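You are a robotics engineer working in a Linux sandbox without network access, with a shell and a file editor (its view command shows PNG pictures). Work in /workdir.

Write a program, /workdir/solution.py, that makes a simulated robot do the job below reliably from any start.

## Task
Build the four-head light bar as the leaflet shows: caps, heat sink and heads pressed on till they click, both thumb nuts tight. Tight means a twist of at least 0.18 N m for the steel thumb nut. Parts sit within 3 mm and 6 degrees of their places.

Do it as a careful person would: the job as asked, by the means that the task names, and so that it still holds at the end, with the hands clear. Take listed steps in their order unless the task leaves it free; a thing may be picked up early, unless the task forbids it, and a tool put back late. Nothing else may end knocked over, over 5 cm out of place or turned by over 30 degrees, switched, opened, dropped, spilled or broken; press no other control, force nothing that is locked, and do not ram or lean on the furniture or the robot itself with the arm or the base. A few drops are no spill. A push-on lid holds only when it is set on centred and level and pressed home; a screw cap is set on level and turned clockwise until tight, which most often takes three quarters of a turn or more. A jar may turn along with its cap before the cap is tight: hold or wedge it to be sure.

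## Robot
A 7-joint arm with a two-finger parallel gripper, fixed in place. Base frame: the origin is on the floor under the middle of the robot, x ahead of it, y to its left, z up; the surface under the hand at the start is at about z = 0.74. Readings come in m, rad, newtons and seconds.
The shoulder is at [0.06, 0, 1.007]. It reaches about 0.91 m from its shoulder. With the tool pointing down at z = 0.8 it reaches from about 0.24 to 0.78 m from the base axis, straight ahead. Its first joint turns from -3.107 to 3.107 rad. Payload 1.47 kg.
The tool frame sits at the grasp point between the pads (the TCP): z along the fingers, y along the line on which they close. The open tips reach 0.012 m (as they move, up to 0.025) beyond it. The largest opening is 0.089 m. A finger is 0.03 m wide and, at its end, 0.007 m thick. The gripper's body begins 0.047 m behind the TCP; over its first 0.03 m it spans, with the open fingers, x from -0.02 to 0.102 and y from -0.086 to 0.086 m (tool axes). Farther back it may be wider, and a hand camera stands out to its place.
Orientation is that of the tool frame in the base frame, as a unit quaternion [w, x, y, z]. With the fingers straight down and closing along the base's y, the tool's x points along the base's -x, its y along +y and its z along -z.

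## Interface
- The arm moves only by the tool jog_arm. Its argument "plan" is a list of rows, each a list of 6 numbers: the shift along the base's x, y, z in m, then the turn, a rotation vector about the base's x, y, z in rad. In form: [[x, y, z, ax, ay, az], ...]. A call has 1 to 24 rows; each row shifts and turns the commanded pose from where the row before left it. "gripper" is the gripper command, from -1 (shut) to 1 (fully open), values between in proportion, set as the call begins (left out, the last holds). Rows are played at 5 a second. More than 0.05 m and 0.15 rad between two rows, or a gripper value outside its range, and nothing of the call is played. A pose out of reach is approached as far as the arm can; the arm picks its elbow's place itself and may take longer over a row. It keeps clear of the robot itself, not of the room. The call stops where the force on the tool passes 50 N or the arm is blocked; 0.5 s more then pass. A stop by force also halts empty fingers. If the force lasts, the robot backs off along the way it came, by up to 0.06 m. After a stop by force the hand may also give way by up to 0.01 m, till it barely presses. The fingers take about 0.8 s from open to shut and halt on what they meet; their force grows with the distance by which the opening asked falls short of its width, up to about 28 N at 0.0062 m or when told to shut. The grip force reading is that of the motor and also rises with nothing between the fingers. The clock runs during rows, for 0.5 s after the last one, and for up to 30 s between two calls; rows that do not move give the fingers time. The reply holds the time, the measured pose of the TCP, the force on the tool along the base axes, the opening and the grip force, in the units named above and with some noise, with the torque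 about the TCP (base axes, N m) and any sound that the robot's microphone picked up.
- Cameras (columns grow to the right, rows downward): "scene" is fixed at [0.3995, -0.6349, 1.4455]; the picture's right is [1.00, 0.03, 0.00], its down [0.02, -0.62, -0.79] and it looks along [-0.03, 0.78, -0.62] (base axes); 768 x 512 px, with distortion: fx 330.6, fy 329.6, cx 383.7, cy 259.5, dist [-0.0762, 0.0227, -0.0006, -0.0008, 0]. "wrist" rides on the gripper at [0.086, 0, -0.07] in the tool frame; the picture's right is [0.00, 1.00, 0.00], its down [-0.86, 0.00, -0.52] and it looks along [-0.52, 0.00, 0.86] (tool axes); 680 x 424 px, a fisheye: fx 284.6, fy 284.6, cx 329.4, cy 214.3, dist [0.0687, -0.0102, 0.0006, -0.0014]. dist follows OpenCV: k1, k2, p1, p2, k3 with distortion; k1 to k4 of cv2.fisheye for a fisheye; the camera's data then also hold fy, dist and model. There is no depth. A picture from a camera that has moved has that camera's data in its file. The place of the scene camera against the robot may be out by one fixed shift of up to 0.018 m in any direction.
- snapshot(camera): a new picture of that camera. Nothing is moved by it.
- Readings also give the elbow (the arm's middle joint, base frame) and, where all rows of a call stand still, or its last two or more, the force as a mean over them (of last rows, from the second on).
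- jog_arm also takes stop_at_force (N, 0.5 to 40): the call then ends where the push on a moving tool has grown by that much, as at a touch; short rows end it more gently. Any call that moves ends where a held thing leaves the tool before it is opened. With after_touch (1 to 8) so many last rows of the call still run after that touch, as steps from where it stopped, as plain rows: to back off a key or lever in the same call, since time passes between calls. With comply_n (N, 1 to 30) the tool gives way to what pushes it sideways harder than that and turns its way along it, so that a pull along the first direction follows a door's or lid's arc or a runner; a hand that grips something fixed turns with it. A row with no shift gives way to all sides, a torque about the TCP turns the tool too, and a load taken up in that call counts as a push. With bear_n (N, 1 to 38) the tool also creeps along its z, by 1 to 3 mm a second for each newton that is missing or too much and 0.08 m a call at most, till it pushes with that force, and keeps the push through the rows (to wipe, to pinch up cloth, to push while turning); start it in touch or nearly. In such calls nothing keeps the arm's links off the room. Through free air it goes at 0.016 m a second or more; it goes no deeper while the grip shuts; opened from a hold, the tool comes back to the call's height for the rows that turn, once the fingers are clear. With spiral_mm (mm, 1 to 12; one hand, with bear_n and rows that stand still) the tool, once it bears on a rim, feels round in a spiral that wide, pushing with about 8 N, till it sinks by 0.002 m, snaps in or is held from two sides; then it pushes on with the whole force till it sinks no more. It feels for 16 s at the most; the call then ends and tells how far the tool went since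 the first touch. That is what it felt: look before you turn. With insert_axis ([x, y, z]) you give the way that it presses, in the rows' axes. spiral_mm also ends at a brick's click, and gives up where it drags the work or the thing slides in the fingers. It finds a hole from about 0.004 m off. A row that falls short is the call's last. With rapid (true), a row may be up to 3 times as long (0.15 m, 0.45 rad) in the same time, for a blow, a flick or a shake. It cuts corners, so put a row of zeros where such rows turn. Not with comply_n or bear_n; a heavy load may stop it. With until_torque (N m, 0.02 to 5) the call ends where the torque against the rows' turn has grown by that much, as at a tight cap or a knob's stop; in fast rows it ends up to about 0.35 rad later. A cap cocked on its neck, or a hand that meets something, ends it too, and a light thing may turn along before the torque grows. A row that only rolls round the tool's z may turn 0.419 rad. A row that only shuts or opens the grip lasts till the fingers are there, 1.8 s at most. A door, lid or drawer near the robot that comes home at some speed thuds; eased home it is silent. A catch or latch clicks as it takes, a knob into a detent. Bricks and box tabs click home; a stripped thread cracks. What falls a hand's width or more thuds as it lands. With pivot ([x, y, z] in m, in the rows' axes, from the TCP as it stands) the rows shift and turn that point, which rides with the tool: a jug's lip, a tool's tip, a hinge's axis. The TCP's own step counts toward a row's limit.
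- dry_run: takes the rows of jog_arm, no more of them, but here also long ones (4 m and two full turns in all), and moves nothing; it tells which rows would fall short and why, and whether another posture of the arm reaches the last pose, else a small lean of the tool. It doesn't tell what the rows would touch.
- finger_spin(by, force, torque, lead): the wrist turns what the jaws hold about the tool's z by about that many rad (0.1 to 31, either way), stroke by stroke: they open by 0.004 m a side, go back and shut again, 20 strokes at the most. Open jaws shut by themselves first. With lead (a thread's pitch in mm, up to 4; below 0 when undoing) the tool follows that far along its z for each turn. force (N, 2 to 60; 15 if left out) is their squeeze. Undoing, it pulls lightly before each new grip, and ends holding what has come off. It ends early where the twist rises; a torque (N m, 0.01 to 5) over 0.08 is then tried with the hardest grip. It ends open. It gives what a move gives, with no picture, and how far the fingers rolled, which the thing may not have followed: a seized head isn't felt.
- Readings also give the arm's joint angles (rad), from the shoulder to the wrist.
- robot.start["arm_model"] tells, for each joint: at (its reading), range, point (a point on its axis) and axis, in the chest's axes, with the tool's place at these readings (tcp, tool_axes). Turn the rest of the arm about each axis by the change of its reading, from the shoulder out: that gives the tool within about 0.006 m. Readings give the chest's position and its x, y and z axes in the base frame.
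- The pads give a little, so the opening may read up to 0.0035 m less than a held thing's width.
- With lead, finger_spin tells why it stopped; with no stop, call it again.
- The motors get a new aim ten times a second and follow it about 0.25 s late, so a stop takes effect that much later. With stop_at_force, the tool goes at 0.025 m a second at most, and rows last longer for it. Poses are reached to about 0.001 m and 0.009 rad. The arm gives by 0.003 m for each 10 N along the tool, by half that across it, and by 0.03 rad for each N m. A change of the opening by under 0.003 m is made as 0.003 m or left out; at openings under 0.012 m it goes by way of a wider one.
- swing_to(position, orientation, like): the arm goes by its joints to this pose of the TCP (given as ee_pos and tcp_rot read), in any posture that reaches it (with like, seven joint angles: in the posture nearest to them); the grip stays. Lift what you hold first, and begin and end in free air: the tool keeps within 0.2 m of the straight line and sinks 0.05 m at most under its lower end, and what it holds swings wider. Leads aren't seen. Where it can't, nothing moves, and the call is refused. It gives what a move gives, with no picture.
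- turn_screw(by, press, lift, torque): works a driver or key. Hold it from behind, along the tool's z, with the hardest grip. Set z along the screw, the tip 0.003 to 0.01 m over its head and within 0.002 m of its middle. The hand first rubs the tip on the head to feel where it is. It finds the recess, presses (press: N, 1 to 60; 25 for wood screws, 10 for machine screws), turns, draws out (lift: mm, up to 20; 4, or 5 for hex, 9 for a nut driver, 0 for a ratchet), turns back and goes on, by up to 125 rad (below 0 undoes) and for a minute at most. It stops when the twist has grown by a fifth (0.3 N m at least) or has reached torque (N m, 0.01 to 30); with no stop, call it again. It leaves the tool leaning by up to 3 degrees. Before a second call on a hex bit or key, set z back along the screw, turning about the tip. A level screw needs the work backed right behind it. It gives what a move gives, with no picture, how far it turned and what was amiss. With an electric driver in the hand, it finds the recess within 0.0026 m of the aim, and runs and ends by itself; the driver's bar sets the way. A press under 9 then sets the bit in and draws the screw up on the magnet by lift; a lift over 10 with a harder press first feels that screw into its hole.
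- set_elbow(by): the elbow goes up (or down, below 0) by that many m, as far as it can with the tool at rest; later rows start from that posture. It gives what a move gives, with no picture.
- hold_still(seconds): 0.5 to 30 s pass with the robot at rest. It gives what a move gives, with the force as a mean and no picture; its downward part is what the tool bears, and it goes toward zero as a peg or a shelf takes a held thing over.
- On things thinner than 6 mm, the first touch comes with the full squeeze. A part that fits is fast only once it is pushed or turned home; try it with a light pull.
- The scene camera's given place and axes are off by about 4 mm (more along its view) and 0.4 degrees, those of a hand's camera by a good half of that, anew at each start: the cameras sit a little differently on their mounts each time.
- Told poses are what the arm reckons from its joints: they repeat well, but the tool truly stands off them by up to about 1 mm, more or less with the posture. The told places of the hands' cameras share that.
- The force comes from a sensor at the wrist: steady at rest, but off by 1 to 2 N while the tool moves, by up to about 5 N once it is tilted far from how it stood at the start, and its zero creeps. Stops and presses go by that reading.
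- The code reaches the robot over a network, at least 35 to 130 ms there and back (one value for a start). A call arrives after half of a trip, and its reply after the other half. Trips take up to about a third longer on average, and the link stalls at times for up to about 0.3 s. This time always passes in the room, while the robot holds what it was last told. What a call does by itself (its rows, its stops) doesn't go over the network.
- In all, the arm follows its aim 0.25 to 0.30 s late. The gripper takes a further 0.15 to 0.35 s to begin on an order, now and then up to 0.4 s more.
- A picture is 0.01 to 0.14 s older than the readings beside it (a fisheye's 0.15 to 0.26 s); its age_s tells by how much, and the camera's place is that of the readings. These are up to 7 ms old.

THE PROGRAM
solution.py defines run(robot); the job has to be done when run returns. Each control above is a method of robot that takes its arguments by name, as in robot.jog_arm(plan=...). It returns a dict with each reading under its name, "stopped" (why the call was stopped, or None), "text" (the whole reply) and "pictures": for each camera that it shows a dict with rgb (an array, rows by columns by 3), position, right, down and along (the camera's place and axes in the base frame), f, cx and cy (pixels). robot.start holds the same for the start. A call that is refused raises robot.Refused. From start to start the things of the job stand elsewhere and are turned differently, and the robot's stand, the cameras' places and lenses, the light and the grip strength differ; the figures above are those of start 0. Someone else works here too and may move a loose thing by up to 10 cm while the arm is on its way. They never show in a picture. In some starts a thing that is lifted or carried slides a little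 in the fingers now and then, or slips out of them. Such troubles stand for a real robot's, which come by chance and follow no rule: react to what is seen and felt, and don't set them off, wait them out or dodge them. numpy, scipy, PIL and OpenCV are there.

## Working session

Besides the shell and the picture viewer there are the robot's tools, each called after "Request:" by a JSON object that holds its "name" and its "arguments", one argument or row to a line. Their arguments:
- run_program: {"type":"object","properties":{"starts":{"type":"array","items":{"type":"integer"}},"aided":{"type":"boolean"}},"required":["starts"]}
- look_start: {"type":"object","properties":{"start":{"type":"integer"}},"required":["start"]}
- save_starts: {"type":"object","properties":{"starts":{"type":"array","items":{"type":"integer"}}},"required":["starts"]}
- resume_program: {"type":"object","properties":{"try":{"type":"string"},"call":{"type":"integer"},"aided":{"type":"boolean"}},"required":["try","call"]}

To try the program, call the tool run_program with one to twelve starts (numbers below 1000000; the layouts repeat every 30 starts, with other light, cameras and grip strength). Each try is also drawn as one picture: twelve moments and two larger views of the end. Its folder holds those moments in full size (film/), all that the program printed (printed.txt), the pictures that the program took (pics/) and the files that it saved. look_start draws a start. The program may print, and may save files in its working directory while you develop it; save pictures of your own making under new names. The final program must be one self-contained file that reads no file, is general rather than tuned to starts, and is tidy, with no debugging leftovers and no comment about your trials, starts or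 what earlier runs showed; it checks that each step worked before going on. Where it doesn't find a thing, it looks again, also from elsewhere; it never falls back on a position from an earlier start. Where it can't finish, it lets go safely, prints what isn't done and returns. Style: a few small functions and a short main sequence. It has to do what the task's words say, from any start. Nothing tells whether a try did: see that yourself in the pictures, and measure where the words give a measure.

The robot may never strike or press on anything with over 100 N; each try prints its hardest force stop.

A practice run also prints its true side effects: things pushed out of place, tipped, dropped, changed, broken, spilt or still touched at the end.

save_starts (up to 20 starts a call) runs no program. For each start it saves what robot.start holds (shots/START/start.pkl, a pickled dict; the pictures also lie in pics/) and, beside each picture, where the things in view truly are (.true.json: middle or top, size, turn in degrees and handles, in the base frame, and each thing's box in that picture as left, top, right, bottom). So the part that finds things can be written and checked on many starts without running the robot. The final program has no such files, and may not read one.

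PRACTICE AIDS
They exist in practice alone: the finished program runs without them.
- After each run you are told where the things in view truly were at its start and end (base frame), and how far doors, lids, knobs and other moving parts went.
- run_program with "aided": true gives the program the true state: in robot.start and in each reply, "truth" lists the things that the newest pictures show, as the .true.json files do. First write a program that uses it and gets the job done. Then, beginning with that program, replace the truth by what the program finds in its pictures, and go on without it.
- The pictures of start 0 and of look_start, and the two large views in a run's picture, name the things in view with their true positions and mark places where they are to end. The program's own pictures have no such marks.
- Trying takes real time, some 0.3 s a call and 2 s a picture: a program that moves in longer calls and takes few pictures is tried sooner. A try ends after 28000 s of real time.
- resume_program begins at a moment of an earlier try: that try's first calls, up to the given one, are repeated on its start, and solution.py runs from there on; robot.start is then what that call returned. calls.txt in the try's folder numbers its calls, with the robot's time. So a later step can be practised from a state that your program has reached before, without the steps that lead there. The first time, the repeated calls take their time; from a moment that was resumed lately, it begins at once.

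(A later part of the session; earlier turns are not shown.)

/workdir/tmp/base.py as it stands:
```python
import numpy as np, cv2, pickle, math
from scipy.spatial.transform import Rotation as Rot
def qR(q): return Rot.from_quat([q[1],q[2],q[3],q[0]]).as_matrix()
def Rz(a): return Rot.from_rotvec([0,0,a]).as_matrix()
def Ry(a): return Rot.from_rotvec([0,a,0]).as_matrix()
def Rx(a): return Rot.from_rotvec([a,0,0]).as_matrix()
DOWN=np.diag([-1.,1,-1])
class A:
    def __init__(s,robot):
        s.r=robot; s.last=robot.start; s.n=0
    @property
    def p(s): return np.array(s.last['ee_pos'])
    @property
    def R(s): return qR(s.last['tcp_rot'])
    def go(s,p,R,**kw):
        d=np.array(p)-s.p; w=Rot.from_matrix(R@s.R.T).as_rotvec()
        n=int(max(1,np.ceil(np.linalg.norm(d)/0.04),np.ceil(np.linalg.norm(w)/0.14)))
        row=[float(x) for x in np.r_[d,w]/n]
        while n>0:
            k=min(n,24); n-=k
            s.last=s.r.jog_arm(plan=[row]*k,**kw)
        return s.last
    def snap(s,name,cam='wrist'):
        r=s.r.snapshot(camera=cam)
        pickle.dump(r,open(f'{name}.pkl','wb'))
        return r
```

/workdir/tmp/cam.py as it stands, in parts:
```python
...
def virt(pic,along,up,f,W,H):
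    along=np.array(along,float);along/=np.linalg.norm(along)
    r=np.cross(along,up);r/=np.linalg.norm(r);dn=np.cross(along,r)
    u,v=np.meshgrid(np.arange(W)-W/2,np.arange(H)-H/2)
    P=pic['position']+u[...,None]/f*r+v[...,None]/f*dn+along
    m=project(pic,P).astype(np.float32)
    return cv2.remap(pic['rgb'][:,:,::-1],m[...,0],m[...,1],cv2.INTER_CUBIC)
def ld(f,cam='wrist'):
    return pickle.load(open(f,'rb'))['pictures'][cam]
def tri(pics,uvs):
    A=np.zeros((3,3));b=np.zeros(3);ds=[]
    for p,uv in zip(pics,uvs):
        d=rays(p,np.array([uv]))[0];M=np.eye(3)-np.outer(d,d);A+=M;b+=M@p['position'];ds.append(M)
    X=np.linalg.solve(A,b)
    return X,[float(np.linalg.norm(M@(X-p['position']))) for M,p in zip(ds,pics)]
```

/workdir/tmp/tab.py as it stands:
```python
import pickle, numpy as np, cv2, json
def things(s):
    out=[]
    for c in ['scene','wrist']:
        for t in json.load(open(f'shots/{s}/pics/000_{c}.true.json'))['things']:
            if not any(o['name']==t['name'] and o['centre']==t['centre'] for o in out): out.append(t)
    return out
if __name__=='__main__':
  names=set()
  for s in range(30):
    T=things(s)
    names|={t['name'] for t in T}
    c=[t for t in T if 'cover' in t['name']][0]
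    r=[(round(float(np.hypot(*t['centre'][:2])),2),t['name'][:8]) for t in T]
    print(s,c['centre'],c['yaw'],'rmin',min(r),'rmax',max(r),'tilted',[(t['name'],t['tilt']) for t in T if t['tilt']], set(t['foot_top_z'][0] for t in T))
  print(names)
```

View /workdir/tmp/l.png

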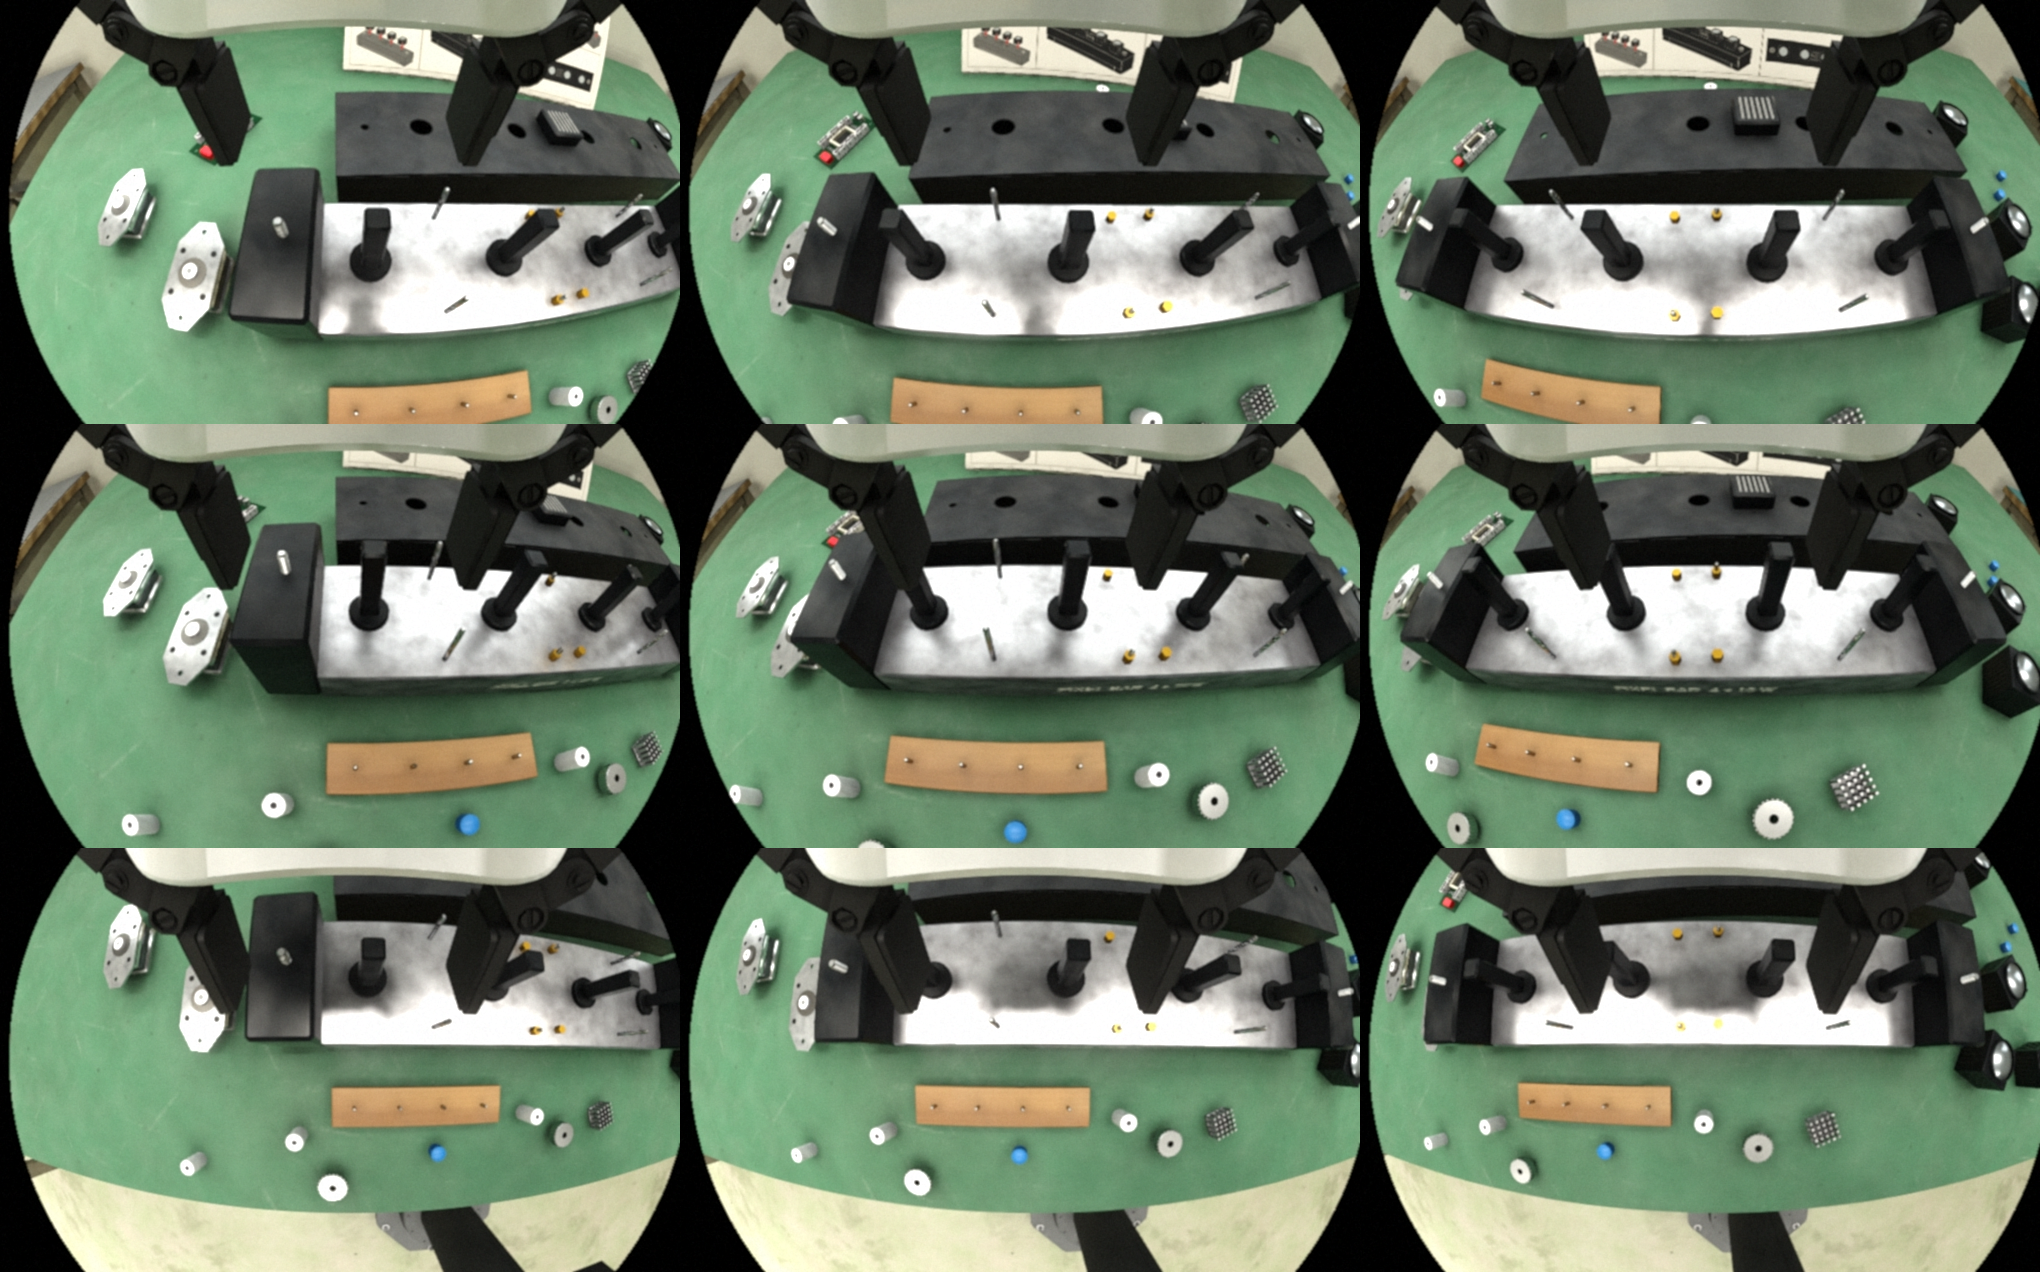

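```bash
cd /workdir/tmp; python3 -c "
from cam import *
L=lambda i:ld(f'../runs/005_start0/v{i}.pkl')
def crop(i,P,f=900,W=500,H=500):
    p=L(i); return virt(p,np.array(P)-p['position'],[0,0,1.],f,W,H)
a=[crop(21,[.576,.446,.76]),crop(22,[.576,.446,.76]),crop(23,[.576,.446,.76],600),crop(25,[.576,.446,.76])]
b=[crop(26,[.761,.474,.746]),crop(29,[.459,.037,.749],1400),crop(30,[.444,.098,.749],1400),crop(30,[.469,.145,.749],1400)]
c=[crop(34,[.517,-.286,.765],900),crop(33,[.517,-.286,.765],1200),crop(36,[.717,.099,.8],900),crop(31,[.436,.238,.747],1600)]
cv2.imwrite('l.png',np.vstack([np.hstack(r) for r in (a,b,c)]))
cv2.imwrite('l2.png',np.vstack([virt(L(i),L(i)['along']+[-.1,0,-.2],[0,0,1],800,1500,700) for i in (40,41)]))
"
```

```text
(no output)
```

View /workdir/tmp/l.png

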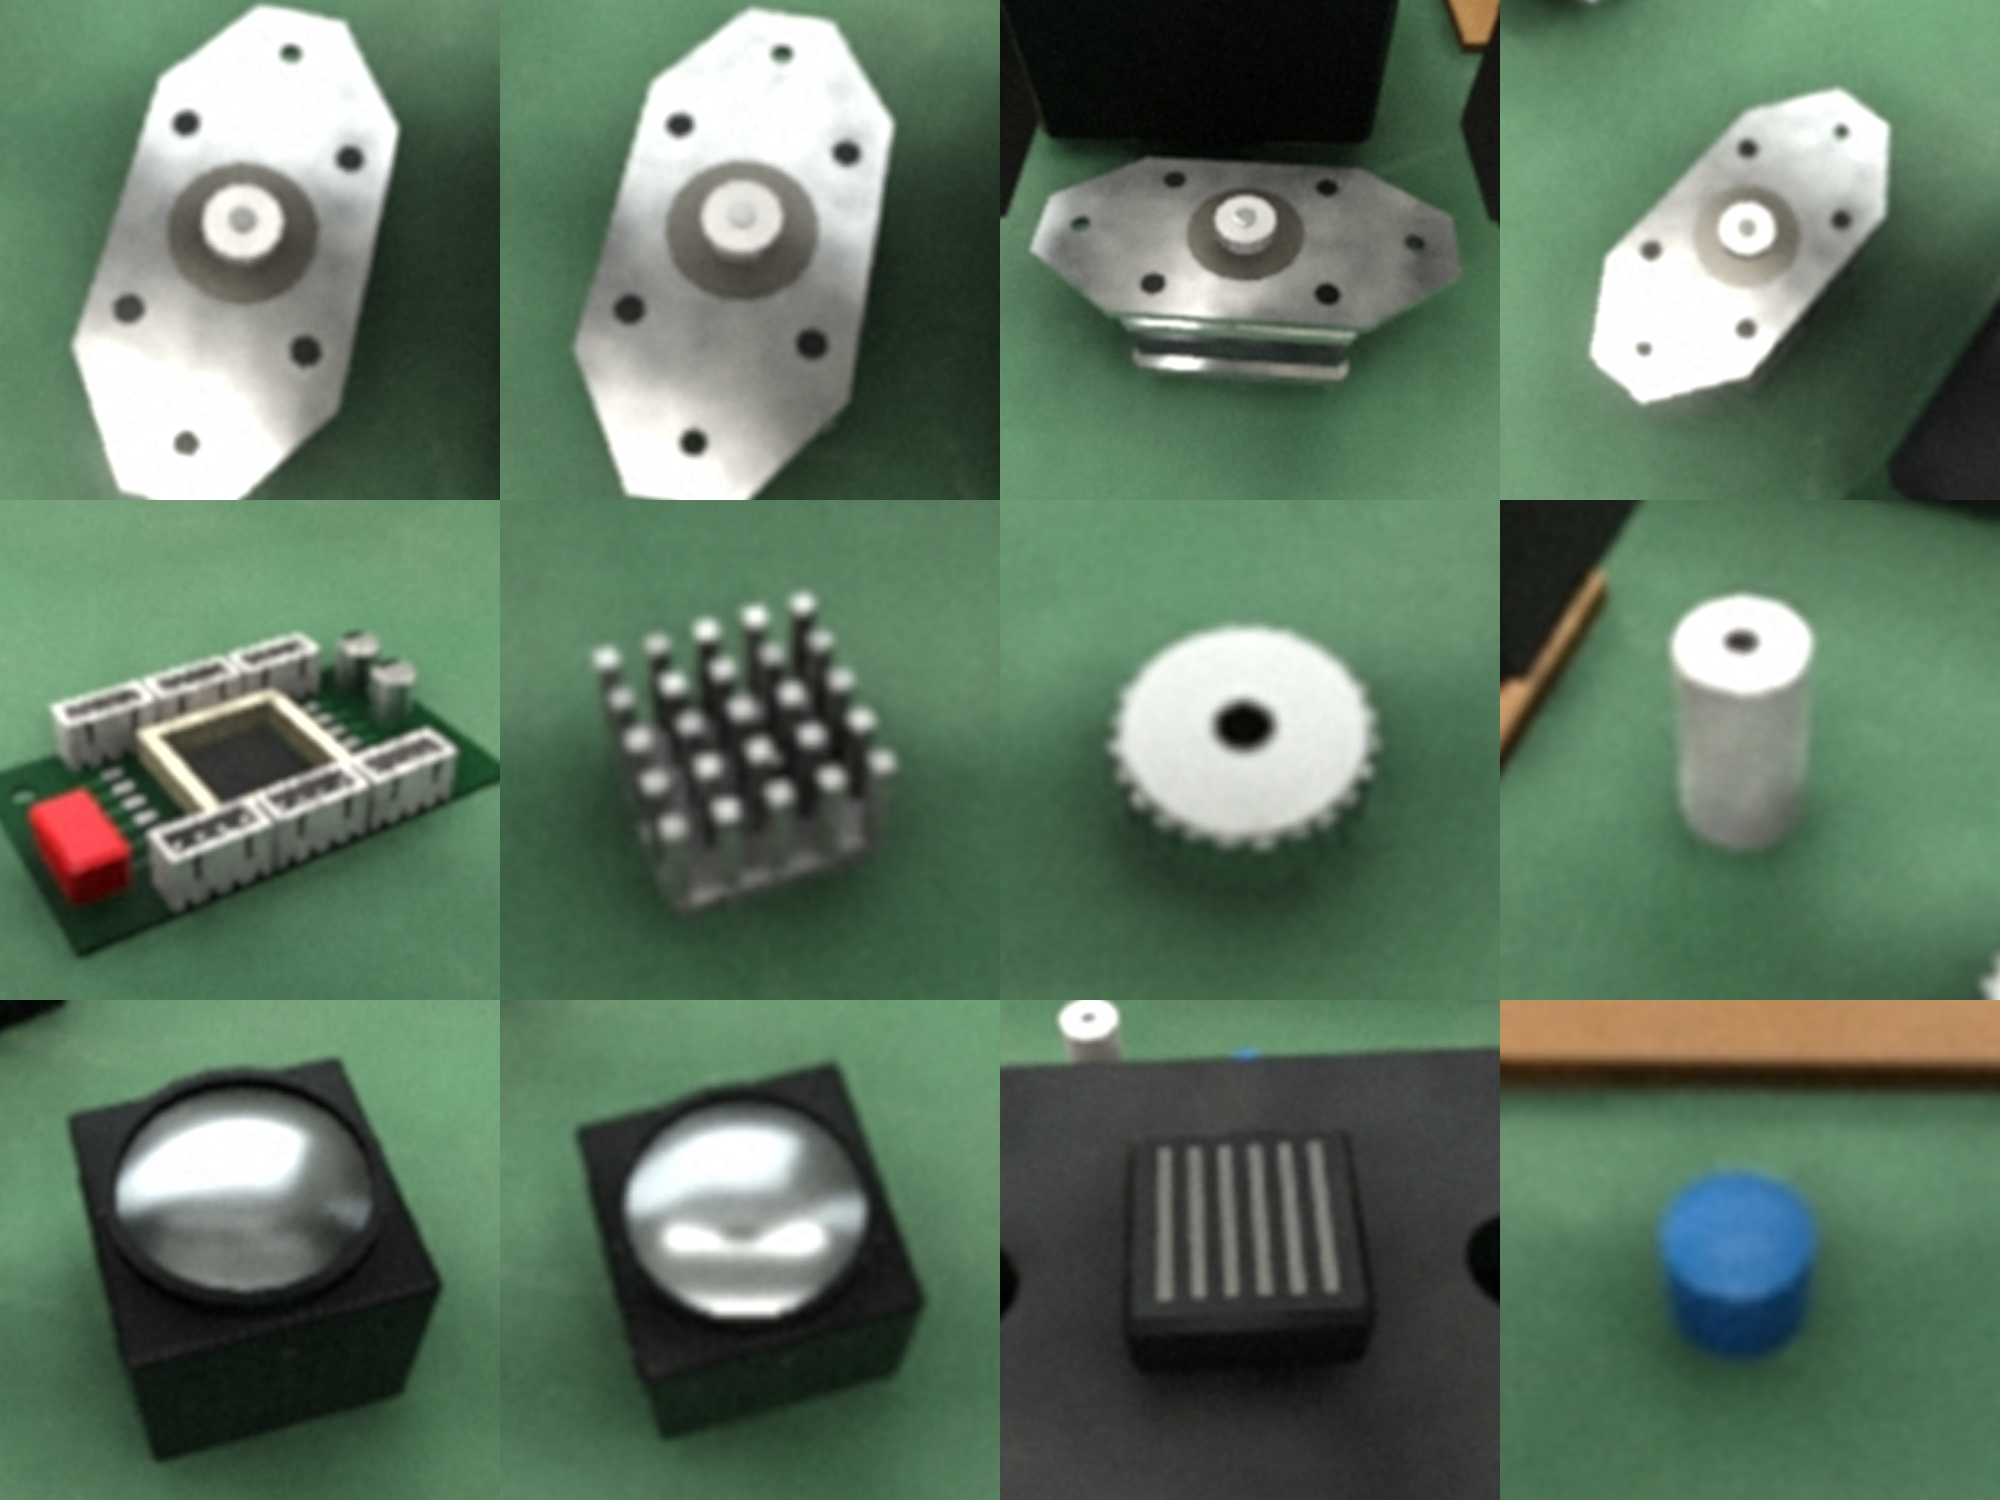

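View /workdir/tmp/l2.png

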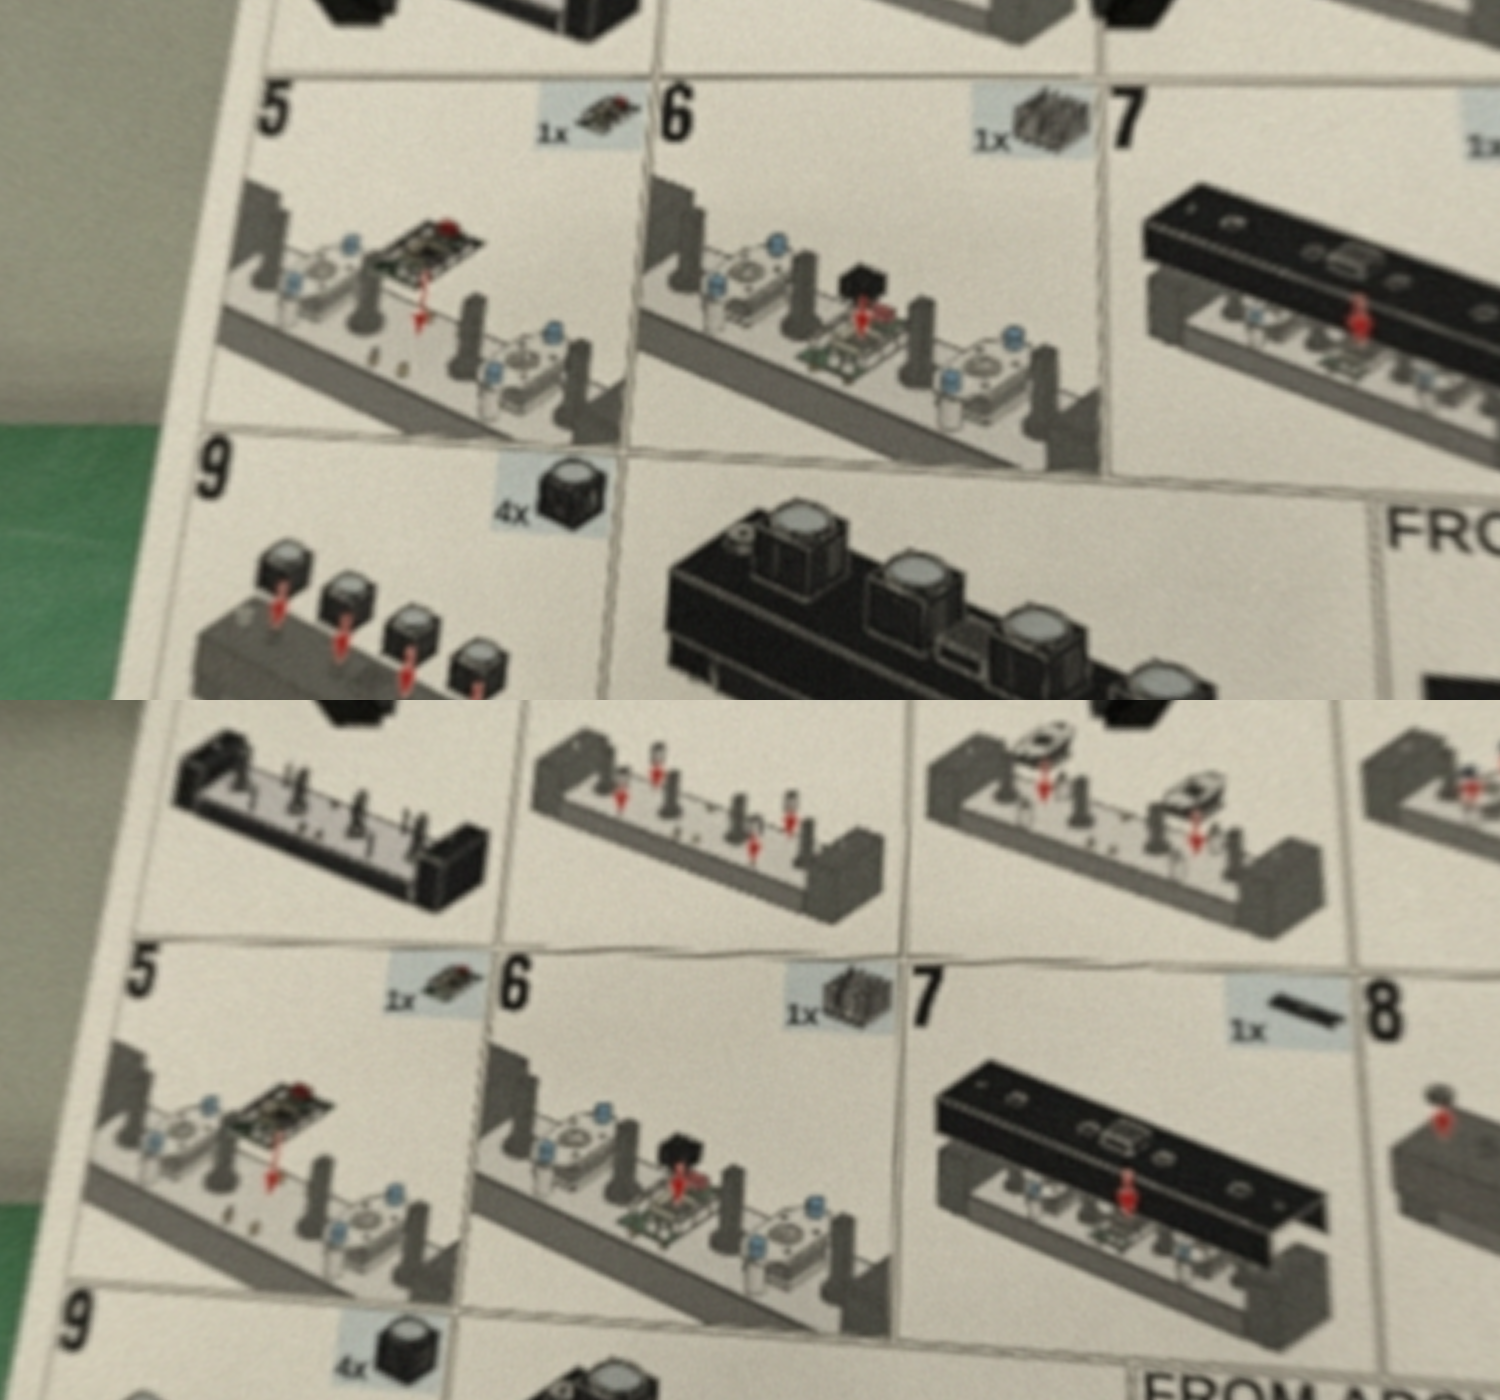

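```bash
cd /workdir/tmp; cat > tri1.py <<'E'
from cam import *
L=lambda i:ld(f'../runs/005_start0/v{i}.pkl')
def T(name,*obs):
    X,r=tri([L(o[0]) for o in obs],[(679-o[1],423-o[2]) for o in obs]); print(name,np.round(X*1e3,1),np.round(np.array(r)*1e3,1))
T('post1 top',(0,377,215),(1,210,217),(2,113,216),(9,374,124),(10,373,98))
T('post2 top',(0,547,217),(1,401,218),(2,235,217),(9,536,133),(11,398,98))
T('post3 top',(0,646,214),(1,555,221),(2,427,217),(7,420,124),(12,423,98))
T('post4 top',(2,573,221))if 0 else 0
T('stud back L tip',(0,447,188),(1,313,189),(2,191,191),(9,439,118),(8,317,116))
T('stud back L foot',(0,434,218),(1,318,220),(2,212,219),(9,430,155),(8,319,153))
T('stud front L tip',(0,466,298),(1,305,302),(2,164,292),(9,462,206),(8,306,206))
T('stud front L foot',(0,446,311),(1,313,315),(2,193,306),(9,444,236),(8,313,235))
T('stud back R tip',(2,482,191),(1,581,195))
T('stud front R tip',(2,506,297),(7,504,207),(1,608,285))
T('thread L tip',(0,280,223),(1,143,222),(9,283,131),(8,154,140))
T('thread R tip',(2,624,221),(7,611,151),(12,615,130))
T('so BL',(1,431,216),(2,315,216),(7,316,149),(8,427,150))
T('so BR',(1,469,214),(2,356,214),(7,356,146))
T('so FL',(1,449,313),(2,315,315),(7,315,234),(8,449,233))
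T('so FR',(1,486,306),(2,357,312),(7,357,230),(8,486,229))
T('block L corner inner front top',(0,316,320),(1,154,309),(9,314,217))
T('block L corner outer front top',(0,230,318),(1,108,300),(9,232,217))
T('block L corner inner back top',(0,319,170),(1,194,173),(9,320,100))
T('plate corner front L',(0,320,334),(1,194,324),(9,319,255))
E
python3 tri1.py; python3 - <<'E'
import sys; sys.path.insert(0,'/workdir/tmp')
import os; os.chdir('/workdir')
from tab import *
from collections import defaultdict
D=defaultdict(list)
for s in range(30):
    for t in things(s):
        c=t['centre']; r=np.hypot(c[0]-0.06,c[1]); az=np.degrees(np.arctan2(c[1],c[0]-0.06))
        D[t['name']].append((round(float(r),3),s,int((t['yaw']-az+90)%180-90),int(az)))
for k,v in D.items():
    v.sort(reverse=True); print(k,len(v),sum(x[0]>0.70 for x in v),v[:12],v[-2:], 'az',min(x[3] for x in v),max(x[3] for x in v))
E
```

```text
post1 top [591.1 306.4 834.7] [0.6 4.7 4.4 1.8 2.5]
post2 top [586.8 202.6 841. ] [0.9 0.3 0.9 0.5 0.5]
post3 top [587.   99.7 840.3] [1.6 4.2 1.5 1.3 0.7]
stud back L tip [623.7 254.4 815.5] [0.2 0.1 0.5 0.8 1. ]
stud back L foot [621.5 254.3 777.4] [0.2 0.4 0.6 0.3 0.9]
stud front L tip [548.8 254.7 814.2] [0.5 0.2 0.4 0.3 0.1]
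stud front L foot [548.7 254.8 775.6] [0.4 0.3 0.7 0.6 0.6]
stud back R tip [616.6  51.5 823.2] [0.7 0.7]
stud front R tip [546.9  47.5 815.2] [0.6 1.  1.3]
thread L tip [586.  358.9 836.7] [0.6 0.2 0.7 0.3]
thread R tip [583.2 -55.3 837.8] [1.  1.5 1.7]
so BL [621.7 166.7 782.7] [0.3 0.4 0.5 0.3]
so BR [622.  135.2 785.4] [0.6 0.1 0.7]
so FL [547.1 162.8 781.8] [0.6 0.5 0.2 0.2]
so FR [549.2 135.2 783.2] [0.4 0.3 0.3 0.6]
block L corner inner front top [535.2 338.3 827.9] [1.2 0.8 1.1]
block L corner outer front top [536.7 384.4 821.5] [1.  0.7 0.7]
block L corner inner back top [633.1 341.7 823.2] [0.6 0.7 0.4]
plate corner front L [535.3 340.9 775.6] [0.5 0.8 0.5]
white spacer sleeve 118 8 [(0.849, 11, -30, 26), (0.776, 22, 46, 21), (0.767, 0, -77, 10), (0.749, 19, -45, 21), (0.729, 24, 0, 32), (0.721, 27, -30, 43), (0.713, 3, 71, 52), (0.703, 23, -65, 2), (0.683, 9, 39, 52), (0.664, 18, 64, 58), (0.644, 3, 85, 55), (0.638, 17, 48, 72)] [(0.253, 20, -38, 30), (0.225, 12, 16, -10)] az -52 89
tilt motor 60 28 [(0.873, 15, 28, 52), (0.845, 5, 77, 36), (0.824, 9, -77, 50), (0.817, 14, -59, 22), (0.803, 0, -44, 43), (0.796, 8, 46, 77), (0.791, 26, 59, 84), (0.783, 6, -25, 19), (0.781, 14, 88, 42), (0.775, 13, 84, 37), (0.775, 11, 39, 50), (0.767, 8, -83, 87)] [(0.475, 21, 34, 22), (0.406, 18, -75, 68)] az 19 87
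small control board 30 16 [(0.864, 2, -80, 47), (0.846, 0, 26, 34), (0.839, 4, 70, 21), (0.835, 23, -72, 31), (0.826, 3, -58, 37), (0.808, 10, -63, 46), (0.792, 15, -49, 43), (0.792, 11, -23, 43), (0.791, 28, 45, 26), (0.778, 29, -53, 25), (0.769, 25, 45, 35), (0.756, 1, -74, 44)] [(0.529, 21, -15, 38), (0.493, 18, 57, 77)] az 21 92
long bar cover 30 5 [(0.751, 5, 80, 6), (0.721, 17, -79, 36), (0.72, 28, 84, 1), (0.709, 3, 76, 14), (0.702, 19, 88, 0), (0.699, 25, 84, 7), (0.697, 11, 71, 19), (0.686, 15, 72, 16), (0.685, 6, -85, -3), (0.682, 29, 87, 1), (0.68, 10, 72, 17), (0.67, 2, 62, 22)] [(0.545, 20, 89, 0), (0.511, 12, 88, 0)] az -12 49
blue stud cap 118 8 [(0.784, 17, 70, 10), (0.76, 29, -63, -24), (0.757, 0, 75, 7), (0.741, 3, 30, -8), (0.736, 8, 25, 38), (0.721, 7, -87, 50), (0.713, 0, 40, -24), (0.709, 14, -78, -19), (0.667, 0, 77, -22), (0.662, 5, -38, 33), (0.658, 18, 60, -6), (0.64, 26, 3, 6)] [(0.245, 21, -22, 0), (0.218, 12, 58, 21)] az -55 74
heat sink 30 0 [(0.608, 24, -19, -2), (0.552, 11, -47, 51), (0.545, 20, -28, 37), (0.495, 21, -89, -47), (0.487, 10, 80, -13), (0.481, 28, 6, -9), (0.475, 2, 78, 52), (0.472, 25, 10, -20), (0.456, 8, 30, 18), (0.455, 4, -70, 37), (0.446, 29, -85, 37), (0.434, 7, 70, 21)] [(0.311, 16, 17, 6), (0.297, 22, -21, -1)] az -47 52
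steel thumb nut 60 0 [(0.687, 7, -21, 15), (0.594, 15, 84, 46), (0.59, 1, 56, 35), (0.574, 27, -77, 45), (0.572, 23, -23, 39), (0.571, 18, 25, -6), (0.561, 7, -45, 68), (0.551, 19, -2, -30), (0.543, 28, 57, -25), (0.541, 24, 74, 2), (0.504, 6, 58, 36), (0.491, 29, 17, 40)] [(0.3, 21, -19, -26), (0.279, 12, -4, -47)] az -54 86
pixel head 34 9 [(0.863, 29, 45, -20), (0.826, 6, -31, -32), (0.819, 7, -19, 11), (0.814, 14, -55, -17), (0.785, 18, 66, 1), (0.75, 15, -29, -13), (0.745, 0, -21, -15), (0.705, 24, -26, -5), (0.703, 27, 38, -31), (0.674, 28, 16, -26), (0.672, 10, 85, -27), (0.672, 9, 62, -29)] [(0.344, 12, -49, -40), (0.328, 8, -17, 38)] az -59 38
```

```bash
cd /workdir/tmp; python3 -c "
from cam import *
L=lambda i:ld(f'../runs/005_start0/v{i}.pkl')
def crop(i,P,f=900,W=950,H=700):
    p=L(i); return virt(p,np.array(P)-p['position'],[0,0,1.],f,W,H)
a=[crop(8,[.585,.254,.8],1000),crop(9,[.585,.34,.81],900)]
b=[crop(15,[.585,.15,.79],900),crop(17,[.585,.25,.79],1000)]
cv2.imwrite('l.png',(255*(np.vstack([np.hstack(r) for r in (a,b)])/255.)**0.7).astype(np.uint8))
"; cd ..; python3 - <<'E'
import sys; sys.path.insert(0,'/workdir/tmp')
from tab import *
print({(t['name'],tuple(t['size'])) for s in range(30) for t in things(s)})
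import pickle
for s in range(0,30,4):
    m=pickle.load(open(f'shots/{s}/start.pkl','rb'))['arm_model']; print(m['range'][:7], m['point'][0])
E
```

```text
{('white spacer sleeve', (0.015, 0.015, 0.028)), ('long bar cover', (0.47, 0.111, 0.072)), ('small control board', (0.05, 0.088, 0.012)), ('heat sink', (0.024, 0.024, 0.018)), ('pixel head', (0.05, 0.05, 0.05)), ('blue stud cap', (0.014, 0.014, 0.014)), ('steel thumb nut', (0.026, 0.026, 0.015)), ('tilt motor', (0.092, 0.044, 0.034))}
[[-3.05433, 3.05433], [-2.02458, 2.05949], [-3.05433, 3.05433], [-0.05236, 3.15905], [-3.05433, 3.05433], [-1.65806, 3.10669], [-3.05433, 3.05433]] [0.06, 0.0, 0.0]
[[-3.05433, 3.05433], [-2.02458, 2.05949], [-3.05433, 3.05433], [-0.05236, 3.15905], [-3.05433, 3.05433], [-1.65806, 3.10669], [-3.05433, 3.05433]] [0.06, 0.0, 0.0]
[[-3.05433, 3.05433], [-2.02458, 2.05949], [-3.05433, 3.05433], [-0.05236, 3.15905], [-3.05433, 3.05433], [-1.65806, 3.10669], [-3.05433, 3.05433]] [0.06, 0.0, 0.0]
[[-3.05433, 3.05433], [-2.02458, 2.05949], [-3.05433, 3.05433], [-0.05236, 3.15905], [-3.05433, 3.05433], [-1.65806, 3.10669], [-3.05433, 3.05433]] [0.06, 0.0, 0.0]
[[-3.05433, 3.05433], [-2.02458, 2.05949], [-3.05433, 3.05433], [-0.05236, 3.15905], [-3.05433, 3.05433], [-1.65806, 3.10669], [-3.05433, 3.05433]] [0.06, 0.0, 0.0]
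[[-3.05433, 3.05433], [-2.02458, 2.05949], [-3.05433, 3.05433], [-0.05236, 3.15905], [-3.05433, 3.05433], [-1.65806, 3.10669], [-3.05433, 3.05433]] [0.06, 0.0, 0.0]
[[-3.05433, 3.05433], [-2.02458, 2.05949], [-3.05433, 3.05433], [-0.05236, 3.15905], [-3.05433, 3.05433], [-1.65806, 3.10669], [-3.05433, 3.05433]] [0.06, 0.0, 0.0]
[[-3.05433, 3.05433], [-2.02458, 2.05949], [-3.05433, 3.05433], [-0.05236, 3.15905], [-3.05433, 3.05433], [-1.65806, 3.10669], [-3.05433, 3.05433]] [0.06, 0.0, 0.0]
```

View /workdir/tmp/l.png

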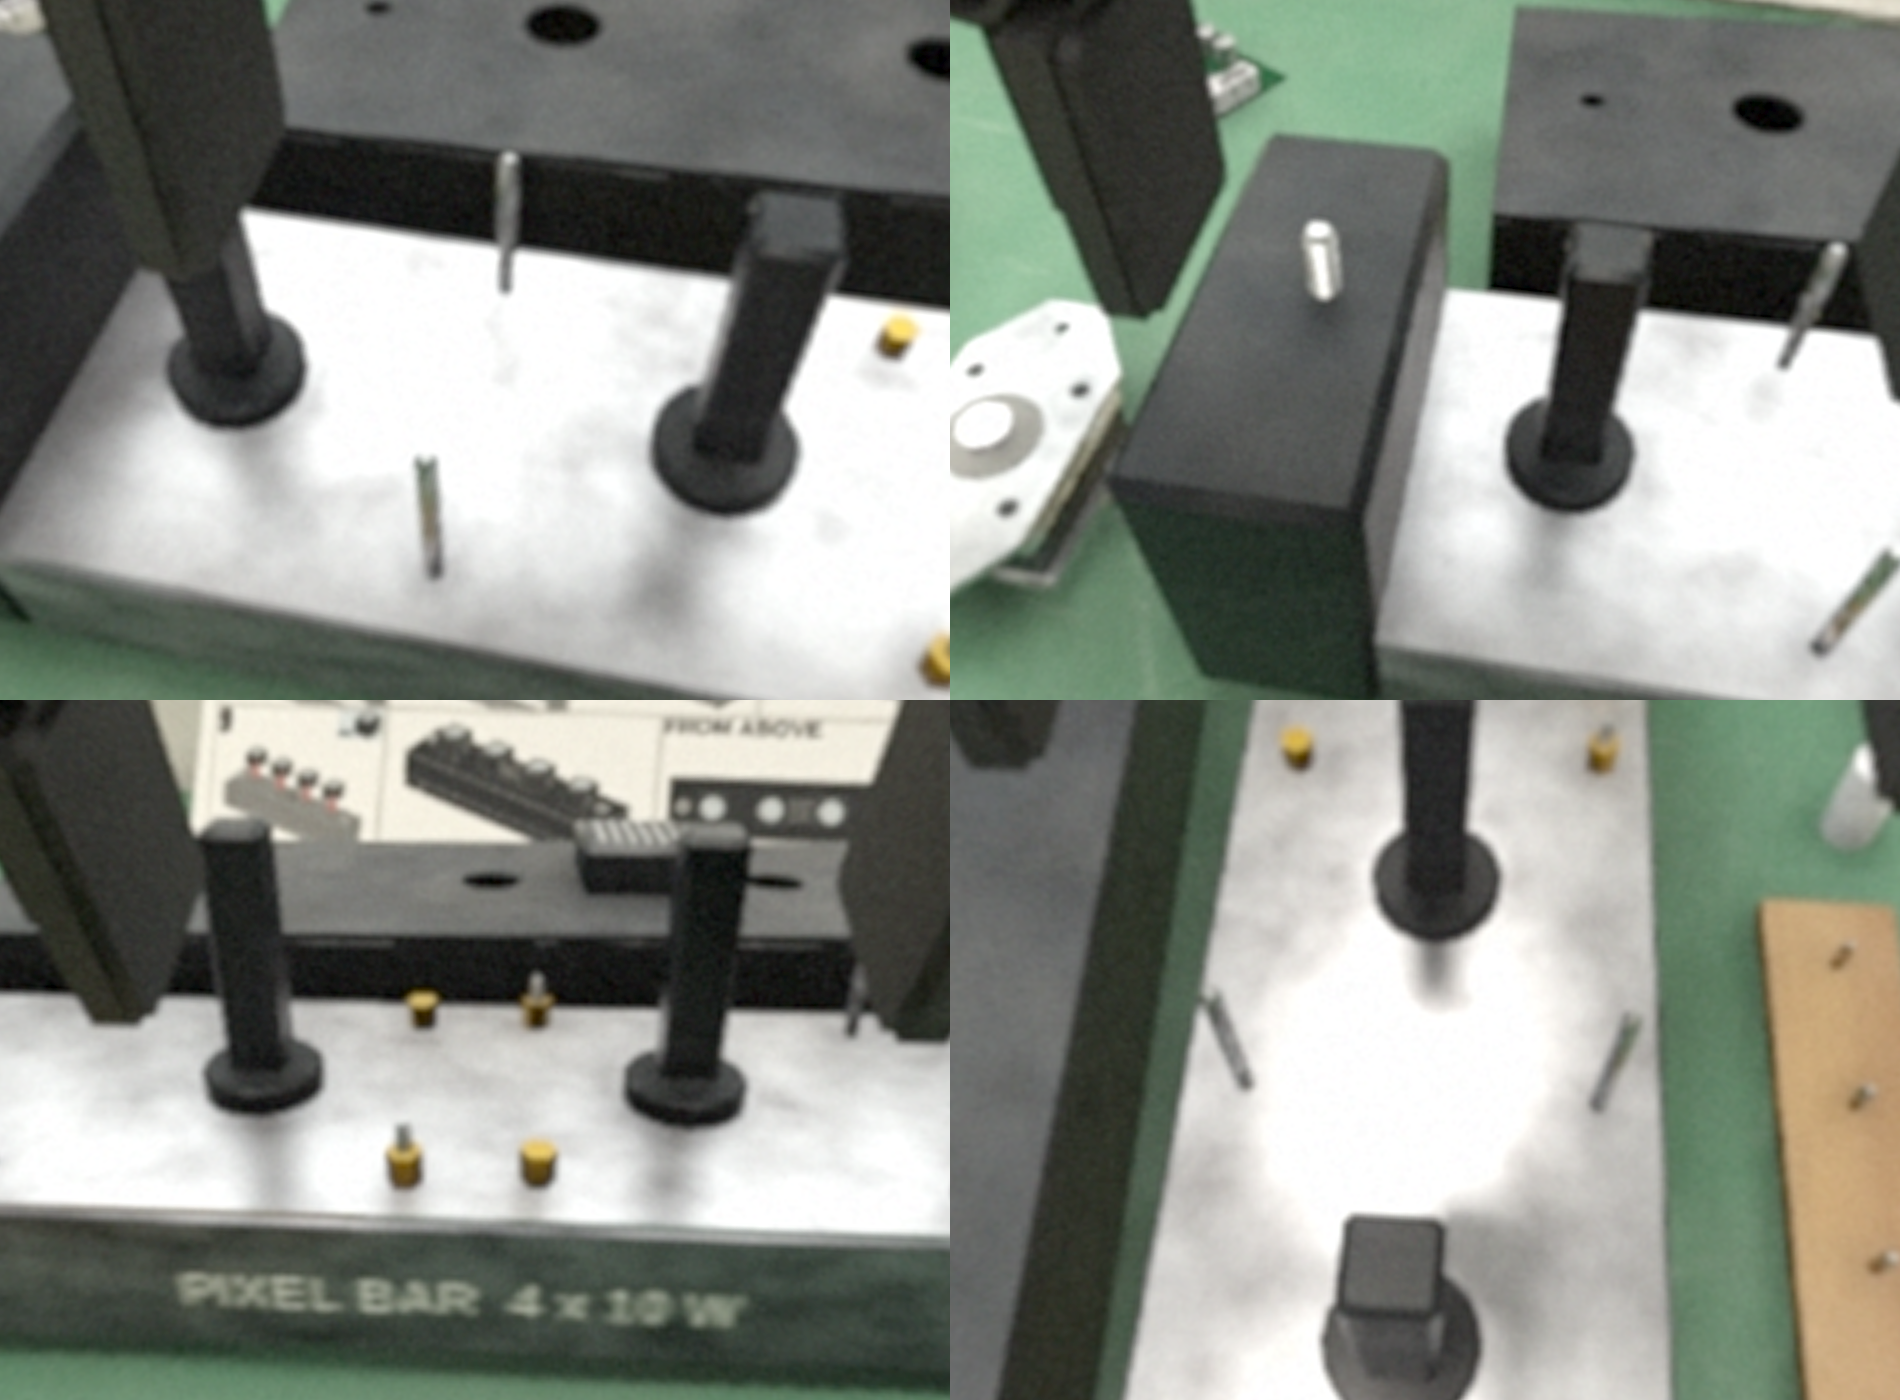

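```bash
cd /workdir; cat tmp/base.py > solution.py; cat >> solution.py <<'E'
def run(robot):
    a=A(robot)
    def show(tag):
        r=a.last; print(tag,r['time_s'],r['ee_pos'],r['tcp_rot'],r['joint angles'],r['force'],r['moment'],r['finger_gap'],r['grasp_force'])
    a.go([0.5,0.1,1.0],Rz(-1.5)@DOWN); a.go([0.58,0.14,0.92],Rz(-3.0)@DOWN); show('go')
    for i in range(5):
        a.last=robot.jog_arm(plan=[[0]*6]); show('zero')
    for i in range(10):
        a.last=robot.jog_arm(plan=[[0.0002,0,0,0,0,0]]); show('x+.2')
    for i in range(6):
        a.last=robot.jog_arm(plan=[[0,0.0005,0,0,0,0]]); show('y+.5')
    for i in range(6):
        a.last=robot.jog_arm(plan=[[0,0,-0.003,0,0,0]]); show('z-3')
    for i in range(4):
        a.last=robot.jog_arm(plan=[[0,0,0.004,0,0,0]]*2,stop_at_force=5); show('z+8 sf')
    for i in range(5):
        a.last=robot.jog_arm(plan=[[0,0,0,0,0,0.003]]); show('rz')
    a.last=robot.hold_still(seconds=2); show('hold'); print(a.last['text'])
    for g in [0.5,0,-0.5,-0.6,-0.64,-0.8,-1,1]:
        a.last=robot.jog_arm(plan=[[0]*6],gripper=g); show(f'g{g}')
    k=0
    for yaw in [-3.14,-1.57,-4.71]:
        for y in [0.3,0.15,0.0]:
            a.go([0.585,y,0.90],Rz(yaw)@DOWN); a.last=robot.jog_arm(plan=[[0]*6]*2); show(f'v{k}'); a.snap(f'v{k}'); k+=1
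    a.go([0.5,0.0,1.1],Rz(-3.14)@DOWN)
    sc=robot.start['pictures']['scene']
    a.go([0.4,-0.3,1.2],Rz(-3.14)@DOWN)
    a.go([0.4,-0.40,1.25],Rz(-1.57)@DOWN); show('sc')
    for g in [1,0.1,-0.6]:
        a.last=robot.jog_arm(plan=[[0]*6]*3,gripper=g); show('g'); a.snap(f's{k}','scene'); a.snap(f'v{k}'); pickle.dump(a.last,open(f'r{k}.pkl','wb')); k+=1
    a.go([0.4,-0.40,1.25],Rz(-3.14)@DOWN); show('sc')
    a.snap(f's{k}','scene'); pickle.dump(a.last,open(f'r{k}.pkl','wb'))
    print(robot.dry_run(plan=[[0.5,0.5,-0.3,0,0,0]]))
E
```

```text
(no output)
```

Request:
{"name": "run_program", "arguments": {
  "starts": [0]
}}

```text
start 0: the program ran to its end; ended at 95 s after 89 calls; force stops 0; side effects: none; picture: runs/006_start0/film.png
truly, at the start (base frame, m): white spacer sleeve middle [0.453, 0.365, 0.754], turned -22.0 degrees; white spacer sleeve middle [0.469, 0.145, 0.754], turned -35.0 degrees; white spacer sleeve middle [0.422, 0.47, 0.754], turned 117.0 degrees; white spacer sleeve middle [0.814, 0.14, 0.754], turned -67.0 degrees; tilt motor middle [0.576, 0.446, 0.757], turned 176.0 degrees; tilt motor middle [0.64, 0.555, 0.757], turned 179.0 degrees; small control board middle [0.761, 0.474, 0.746], turned 61.0 degrees; long bar cover middle [0.717, 0.099, 0.776], turned 92.0 degrees; blue stud cap middle [0.436, 0.238, 0.747], turned 74.0 degrees; blue stud cap middle [0.811, 0.098, 0.747], turned -97.0 degrees; blue stud cap middle [0.675, -0.259, 0.747], turned -125.0 degrees; blue stud cap middle [0.71, -0.292, 0.747], turned 16.0 degrees; heat sink middle [0.459, 0.037, 0.749], turned -69.0 degrees; steel thumb nut middle [0.406, 0.334, 0.747], turned 26.0 degrees; steel thumb nut middle [0.444, 0.098, 0.747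], turned 61.0 degrees; pixel head middle [0.779, -0.194, 0.765], turned 143.0 degrees
truly, at the end (base frame, m): white spacer sleeve middle [0.814, 0.14, 0.754], turned -67.0 degrees; small control board middle [0.761, 0.474, 0.746], turned 61.0 degrees; long bar cover middle [0.717, 0.099, 0.776], turned 92.0 degrees; blue stud cap middle [0.811, 0.098, 0.747], turned -97.0 degrees; blue stud cap middle [0.675, -0.259, 0.747], turned -125.0 degrees; blue stud cap middle [0.71, -0.292, 0.747], turned 16.0 degrees; heat sink middle [0.459, 0.037, 0.749], turned -69.0 degrees; steel thumb nut middle [0.406, 0.334, 0.747], turned 26.0 degrees; steel thumb nut middle [0.444, 0.098, 0.747], turned 61.0 degrees; pixel head middle [0.779, -0.194, 0.765], turned 143.0 degrees; pixel head middle [0.517, -0.286, 0.765], turned -163.0 degrees; pixel head middle [0.522, -0.166, 0.765], turned -28.0 degrees; pixel head middle [0.613, -0.206, 0.765], turned 33.0 degrees
552, 1.532, 0.316, 1.127, 0.323] [0.2, -0.3, -0.2] [0.03, 0.03, -0.01] 0.0889 0.0
v1 57.9 [0.5852, 0.1509, 0.8995] [-0.002, 1.0, 0.0, 0.0] [0.857, 0.387, -0.656, 1.829, 0.278, 1.016, 0.089] [0.0, -0.3, 0.0] [0.04, 0.01, -0.01] 0.0889 0.0
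v2 60.6 [0.5848, -0.0001, 0.8996] [0.003, 1.0, 0.001, 0.0] [0.654, 0.323, -0.714, 1.922, 0.244, 0.986, -0.173] [-0.1, -0.1, 0.1] [0.02, -0.01, -0.02] 0.0889 0.0
v3 64.8 [0.5846, 0.2995, 0.8998] [0.0, 0.708, 0.706, -0.001] [0.771, 0.534, -0.323, 1.538, 0.18, 1.103, -1.161] [-0.1, 0.1, 0.1] [-0.02, -0.03, -0.02] 0.0889 0.1
v4 67.3 [0.5846, 0.1503, 0.8993] [-0.001, 0.706, 0.708, 0.001] [0.611, 0.337, -0.372, 1.834, 0.145, 0.997, -1.393] [0.0, -0.4, -0.1] [0.06, 0.01, -0.01] 0.0889 0.1
v5 69.9 [0.585, -0.0003, 0.9001] [-0.001, 0.706, 0.708, 0.001] [0.452, 0.281, -0.492, 1.923, 0.161, 0.976, -1.686] [0.2, -0.3, 0.0] [0.06, 0.03, -0.01] 0.0889 0.1
v6 77.2 [0.5857, 0.2505, 0.9001] [0.001, -0.502, 0.865, 0.0] [-0.454, 1.485, 1.848, 1.562, -1.487, 1.847, -3.061] [0.0, -0.2, 0.1] [0.03, 0.0, -0.01] 0.0889 0.1
v7 79.1 [0.5848, 0.2497, 0.9002] [0.001, -0.502, 0.865, 0.0] [-0.428, 1.574, 1.937, 1.566, -1.58, 1.934, -3.056] [-0.1, -0.2, -0.2] [0.02, -0.02, -0.01] 0.0889 0.0
v8 81.1 [0.5848, 0.2498, 0.9002] [0.001, -0.502, 0.865, 0.0] [-0.428, 1.574, 1.937, 1.566, -1.58, 1.934, -3.056] [0.0, 0.0, -0.1] [0.0, 0.0, -0.01] 0.0889 0.0
sc 87.7 [0.4068, -0.3772, 1.238] [0.0, 0.674, 0.739, 0.002] [-1.063, 0.794, 2.002, 0.335, -1.644, 2.433, -2.244] [0.1, -0.3, 0.2] [0.04, 0.0, -0.01] 0.0889 0.0
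g 88.9 [0.4071, -0.3773, 1.2379] [0.001, 0.674, 0.739, 0.001] [-1.063, 0.794, 2.002, 0.337, -1.644, 2.431, -2.244] [0.0, -0.3, 0.1] [0.04, 0.0, -0.01] 0.0889 0.0
g 90.9 [0.407, -0.3781, 1.2378] [0.002, 0.674, 0.739, 0.001] [-1.066, 0.794, 2.004, 0.339, -1.644, 2.429, -2.244] [-0.4, 0.0, 0.3] [0.01, -0.05, -0.01] 0.049 0.0
g 92.9 [0.407, -0.378, 1.2378] [0.002, 0.674, 0.739, 0.001] [-1.066, 0.794, 2.004, 0.339, -1.644, 2.429, -2.244] [-0.4, -0.1, 0.3] [0.02, -0.06, -0.01] 0.018 0.0
sc 94.8 [0.4032, -0.3817, 1.2387] [0.004, 0.811, 0.586, 0.001] [-1.07, 0.801, 2.054, 0.339, -1.702, 2.438, -1.845] [-0.1, 0.2, 0.0] [-0.03, -0.03, -0.01] 0.018 0.0
{'stopped': None, 'text': 'would fall short: row 1 (row 1: the arm is stretched; short by 0.299 m and 0.0 rad; no clear posture reaches the last pose from here)', 'would fall short': 'row 1 (row 1: the arm is stretched; short by 0.299 m and 0.0 rad; no clear posture reaches the last pose from here)', 'pictures': {}}
```

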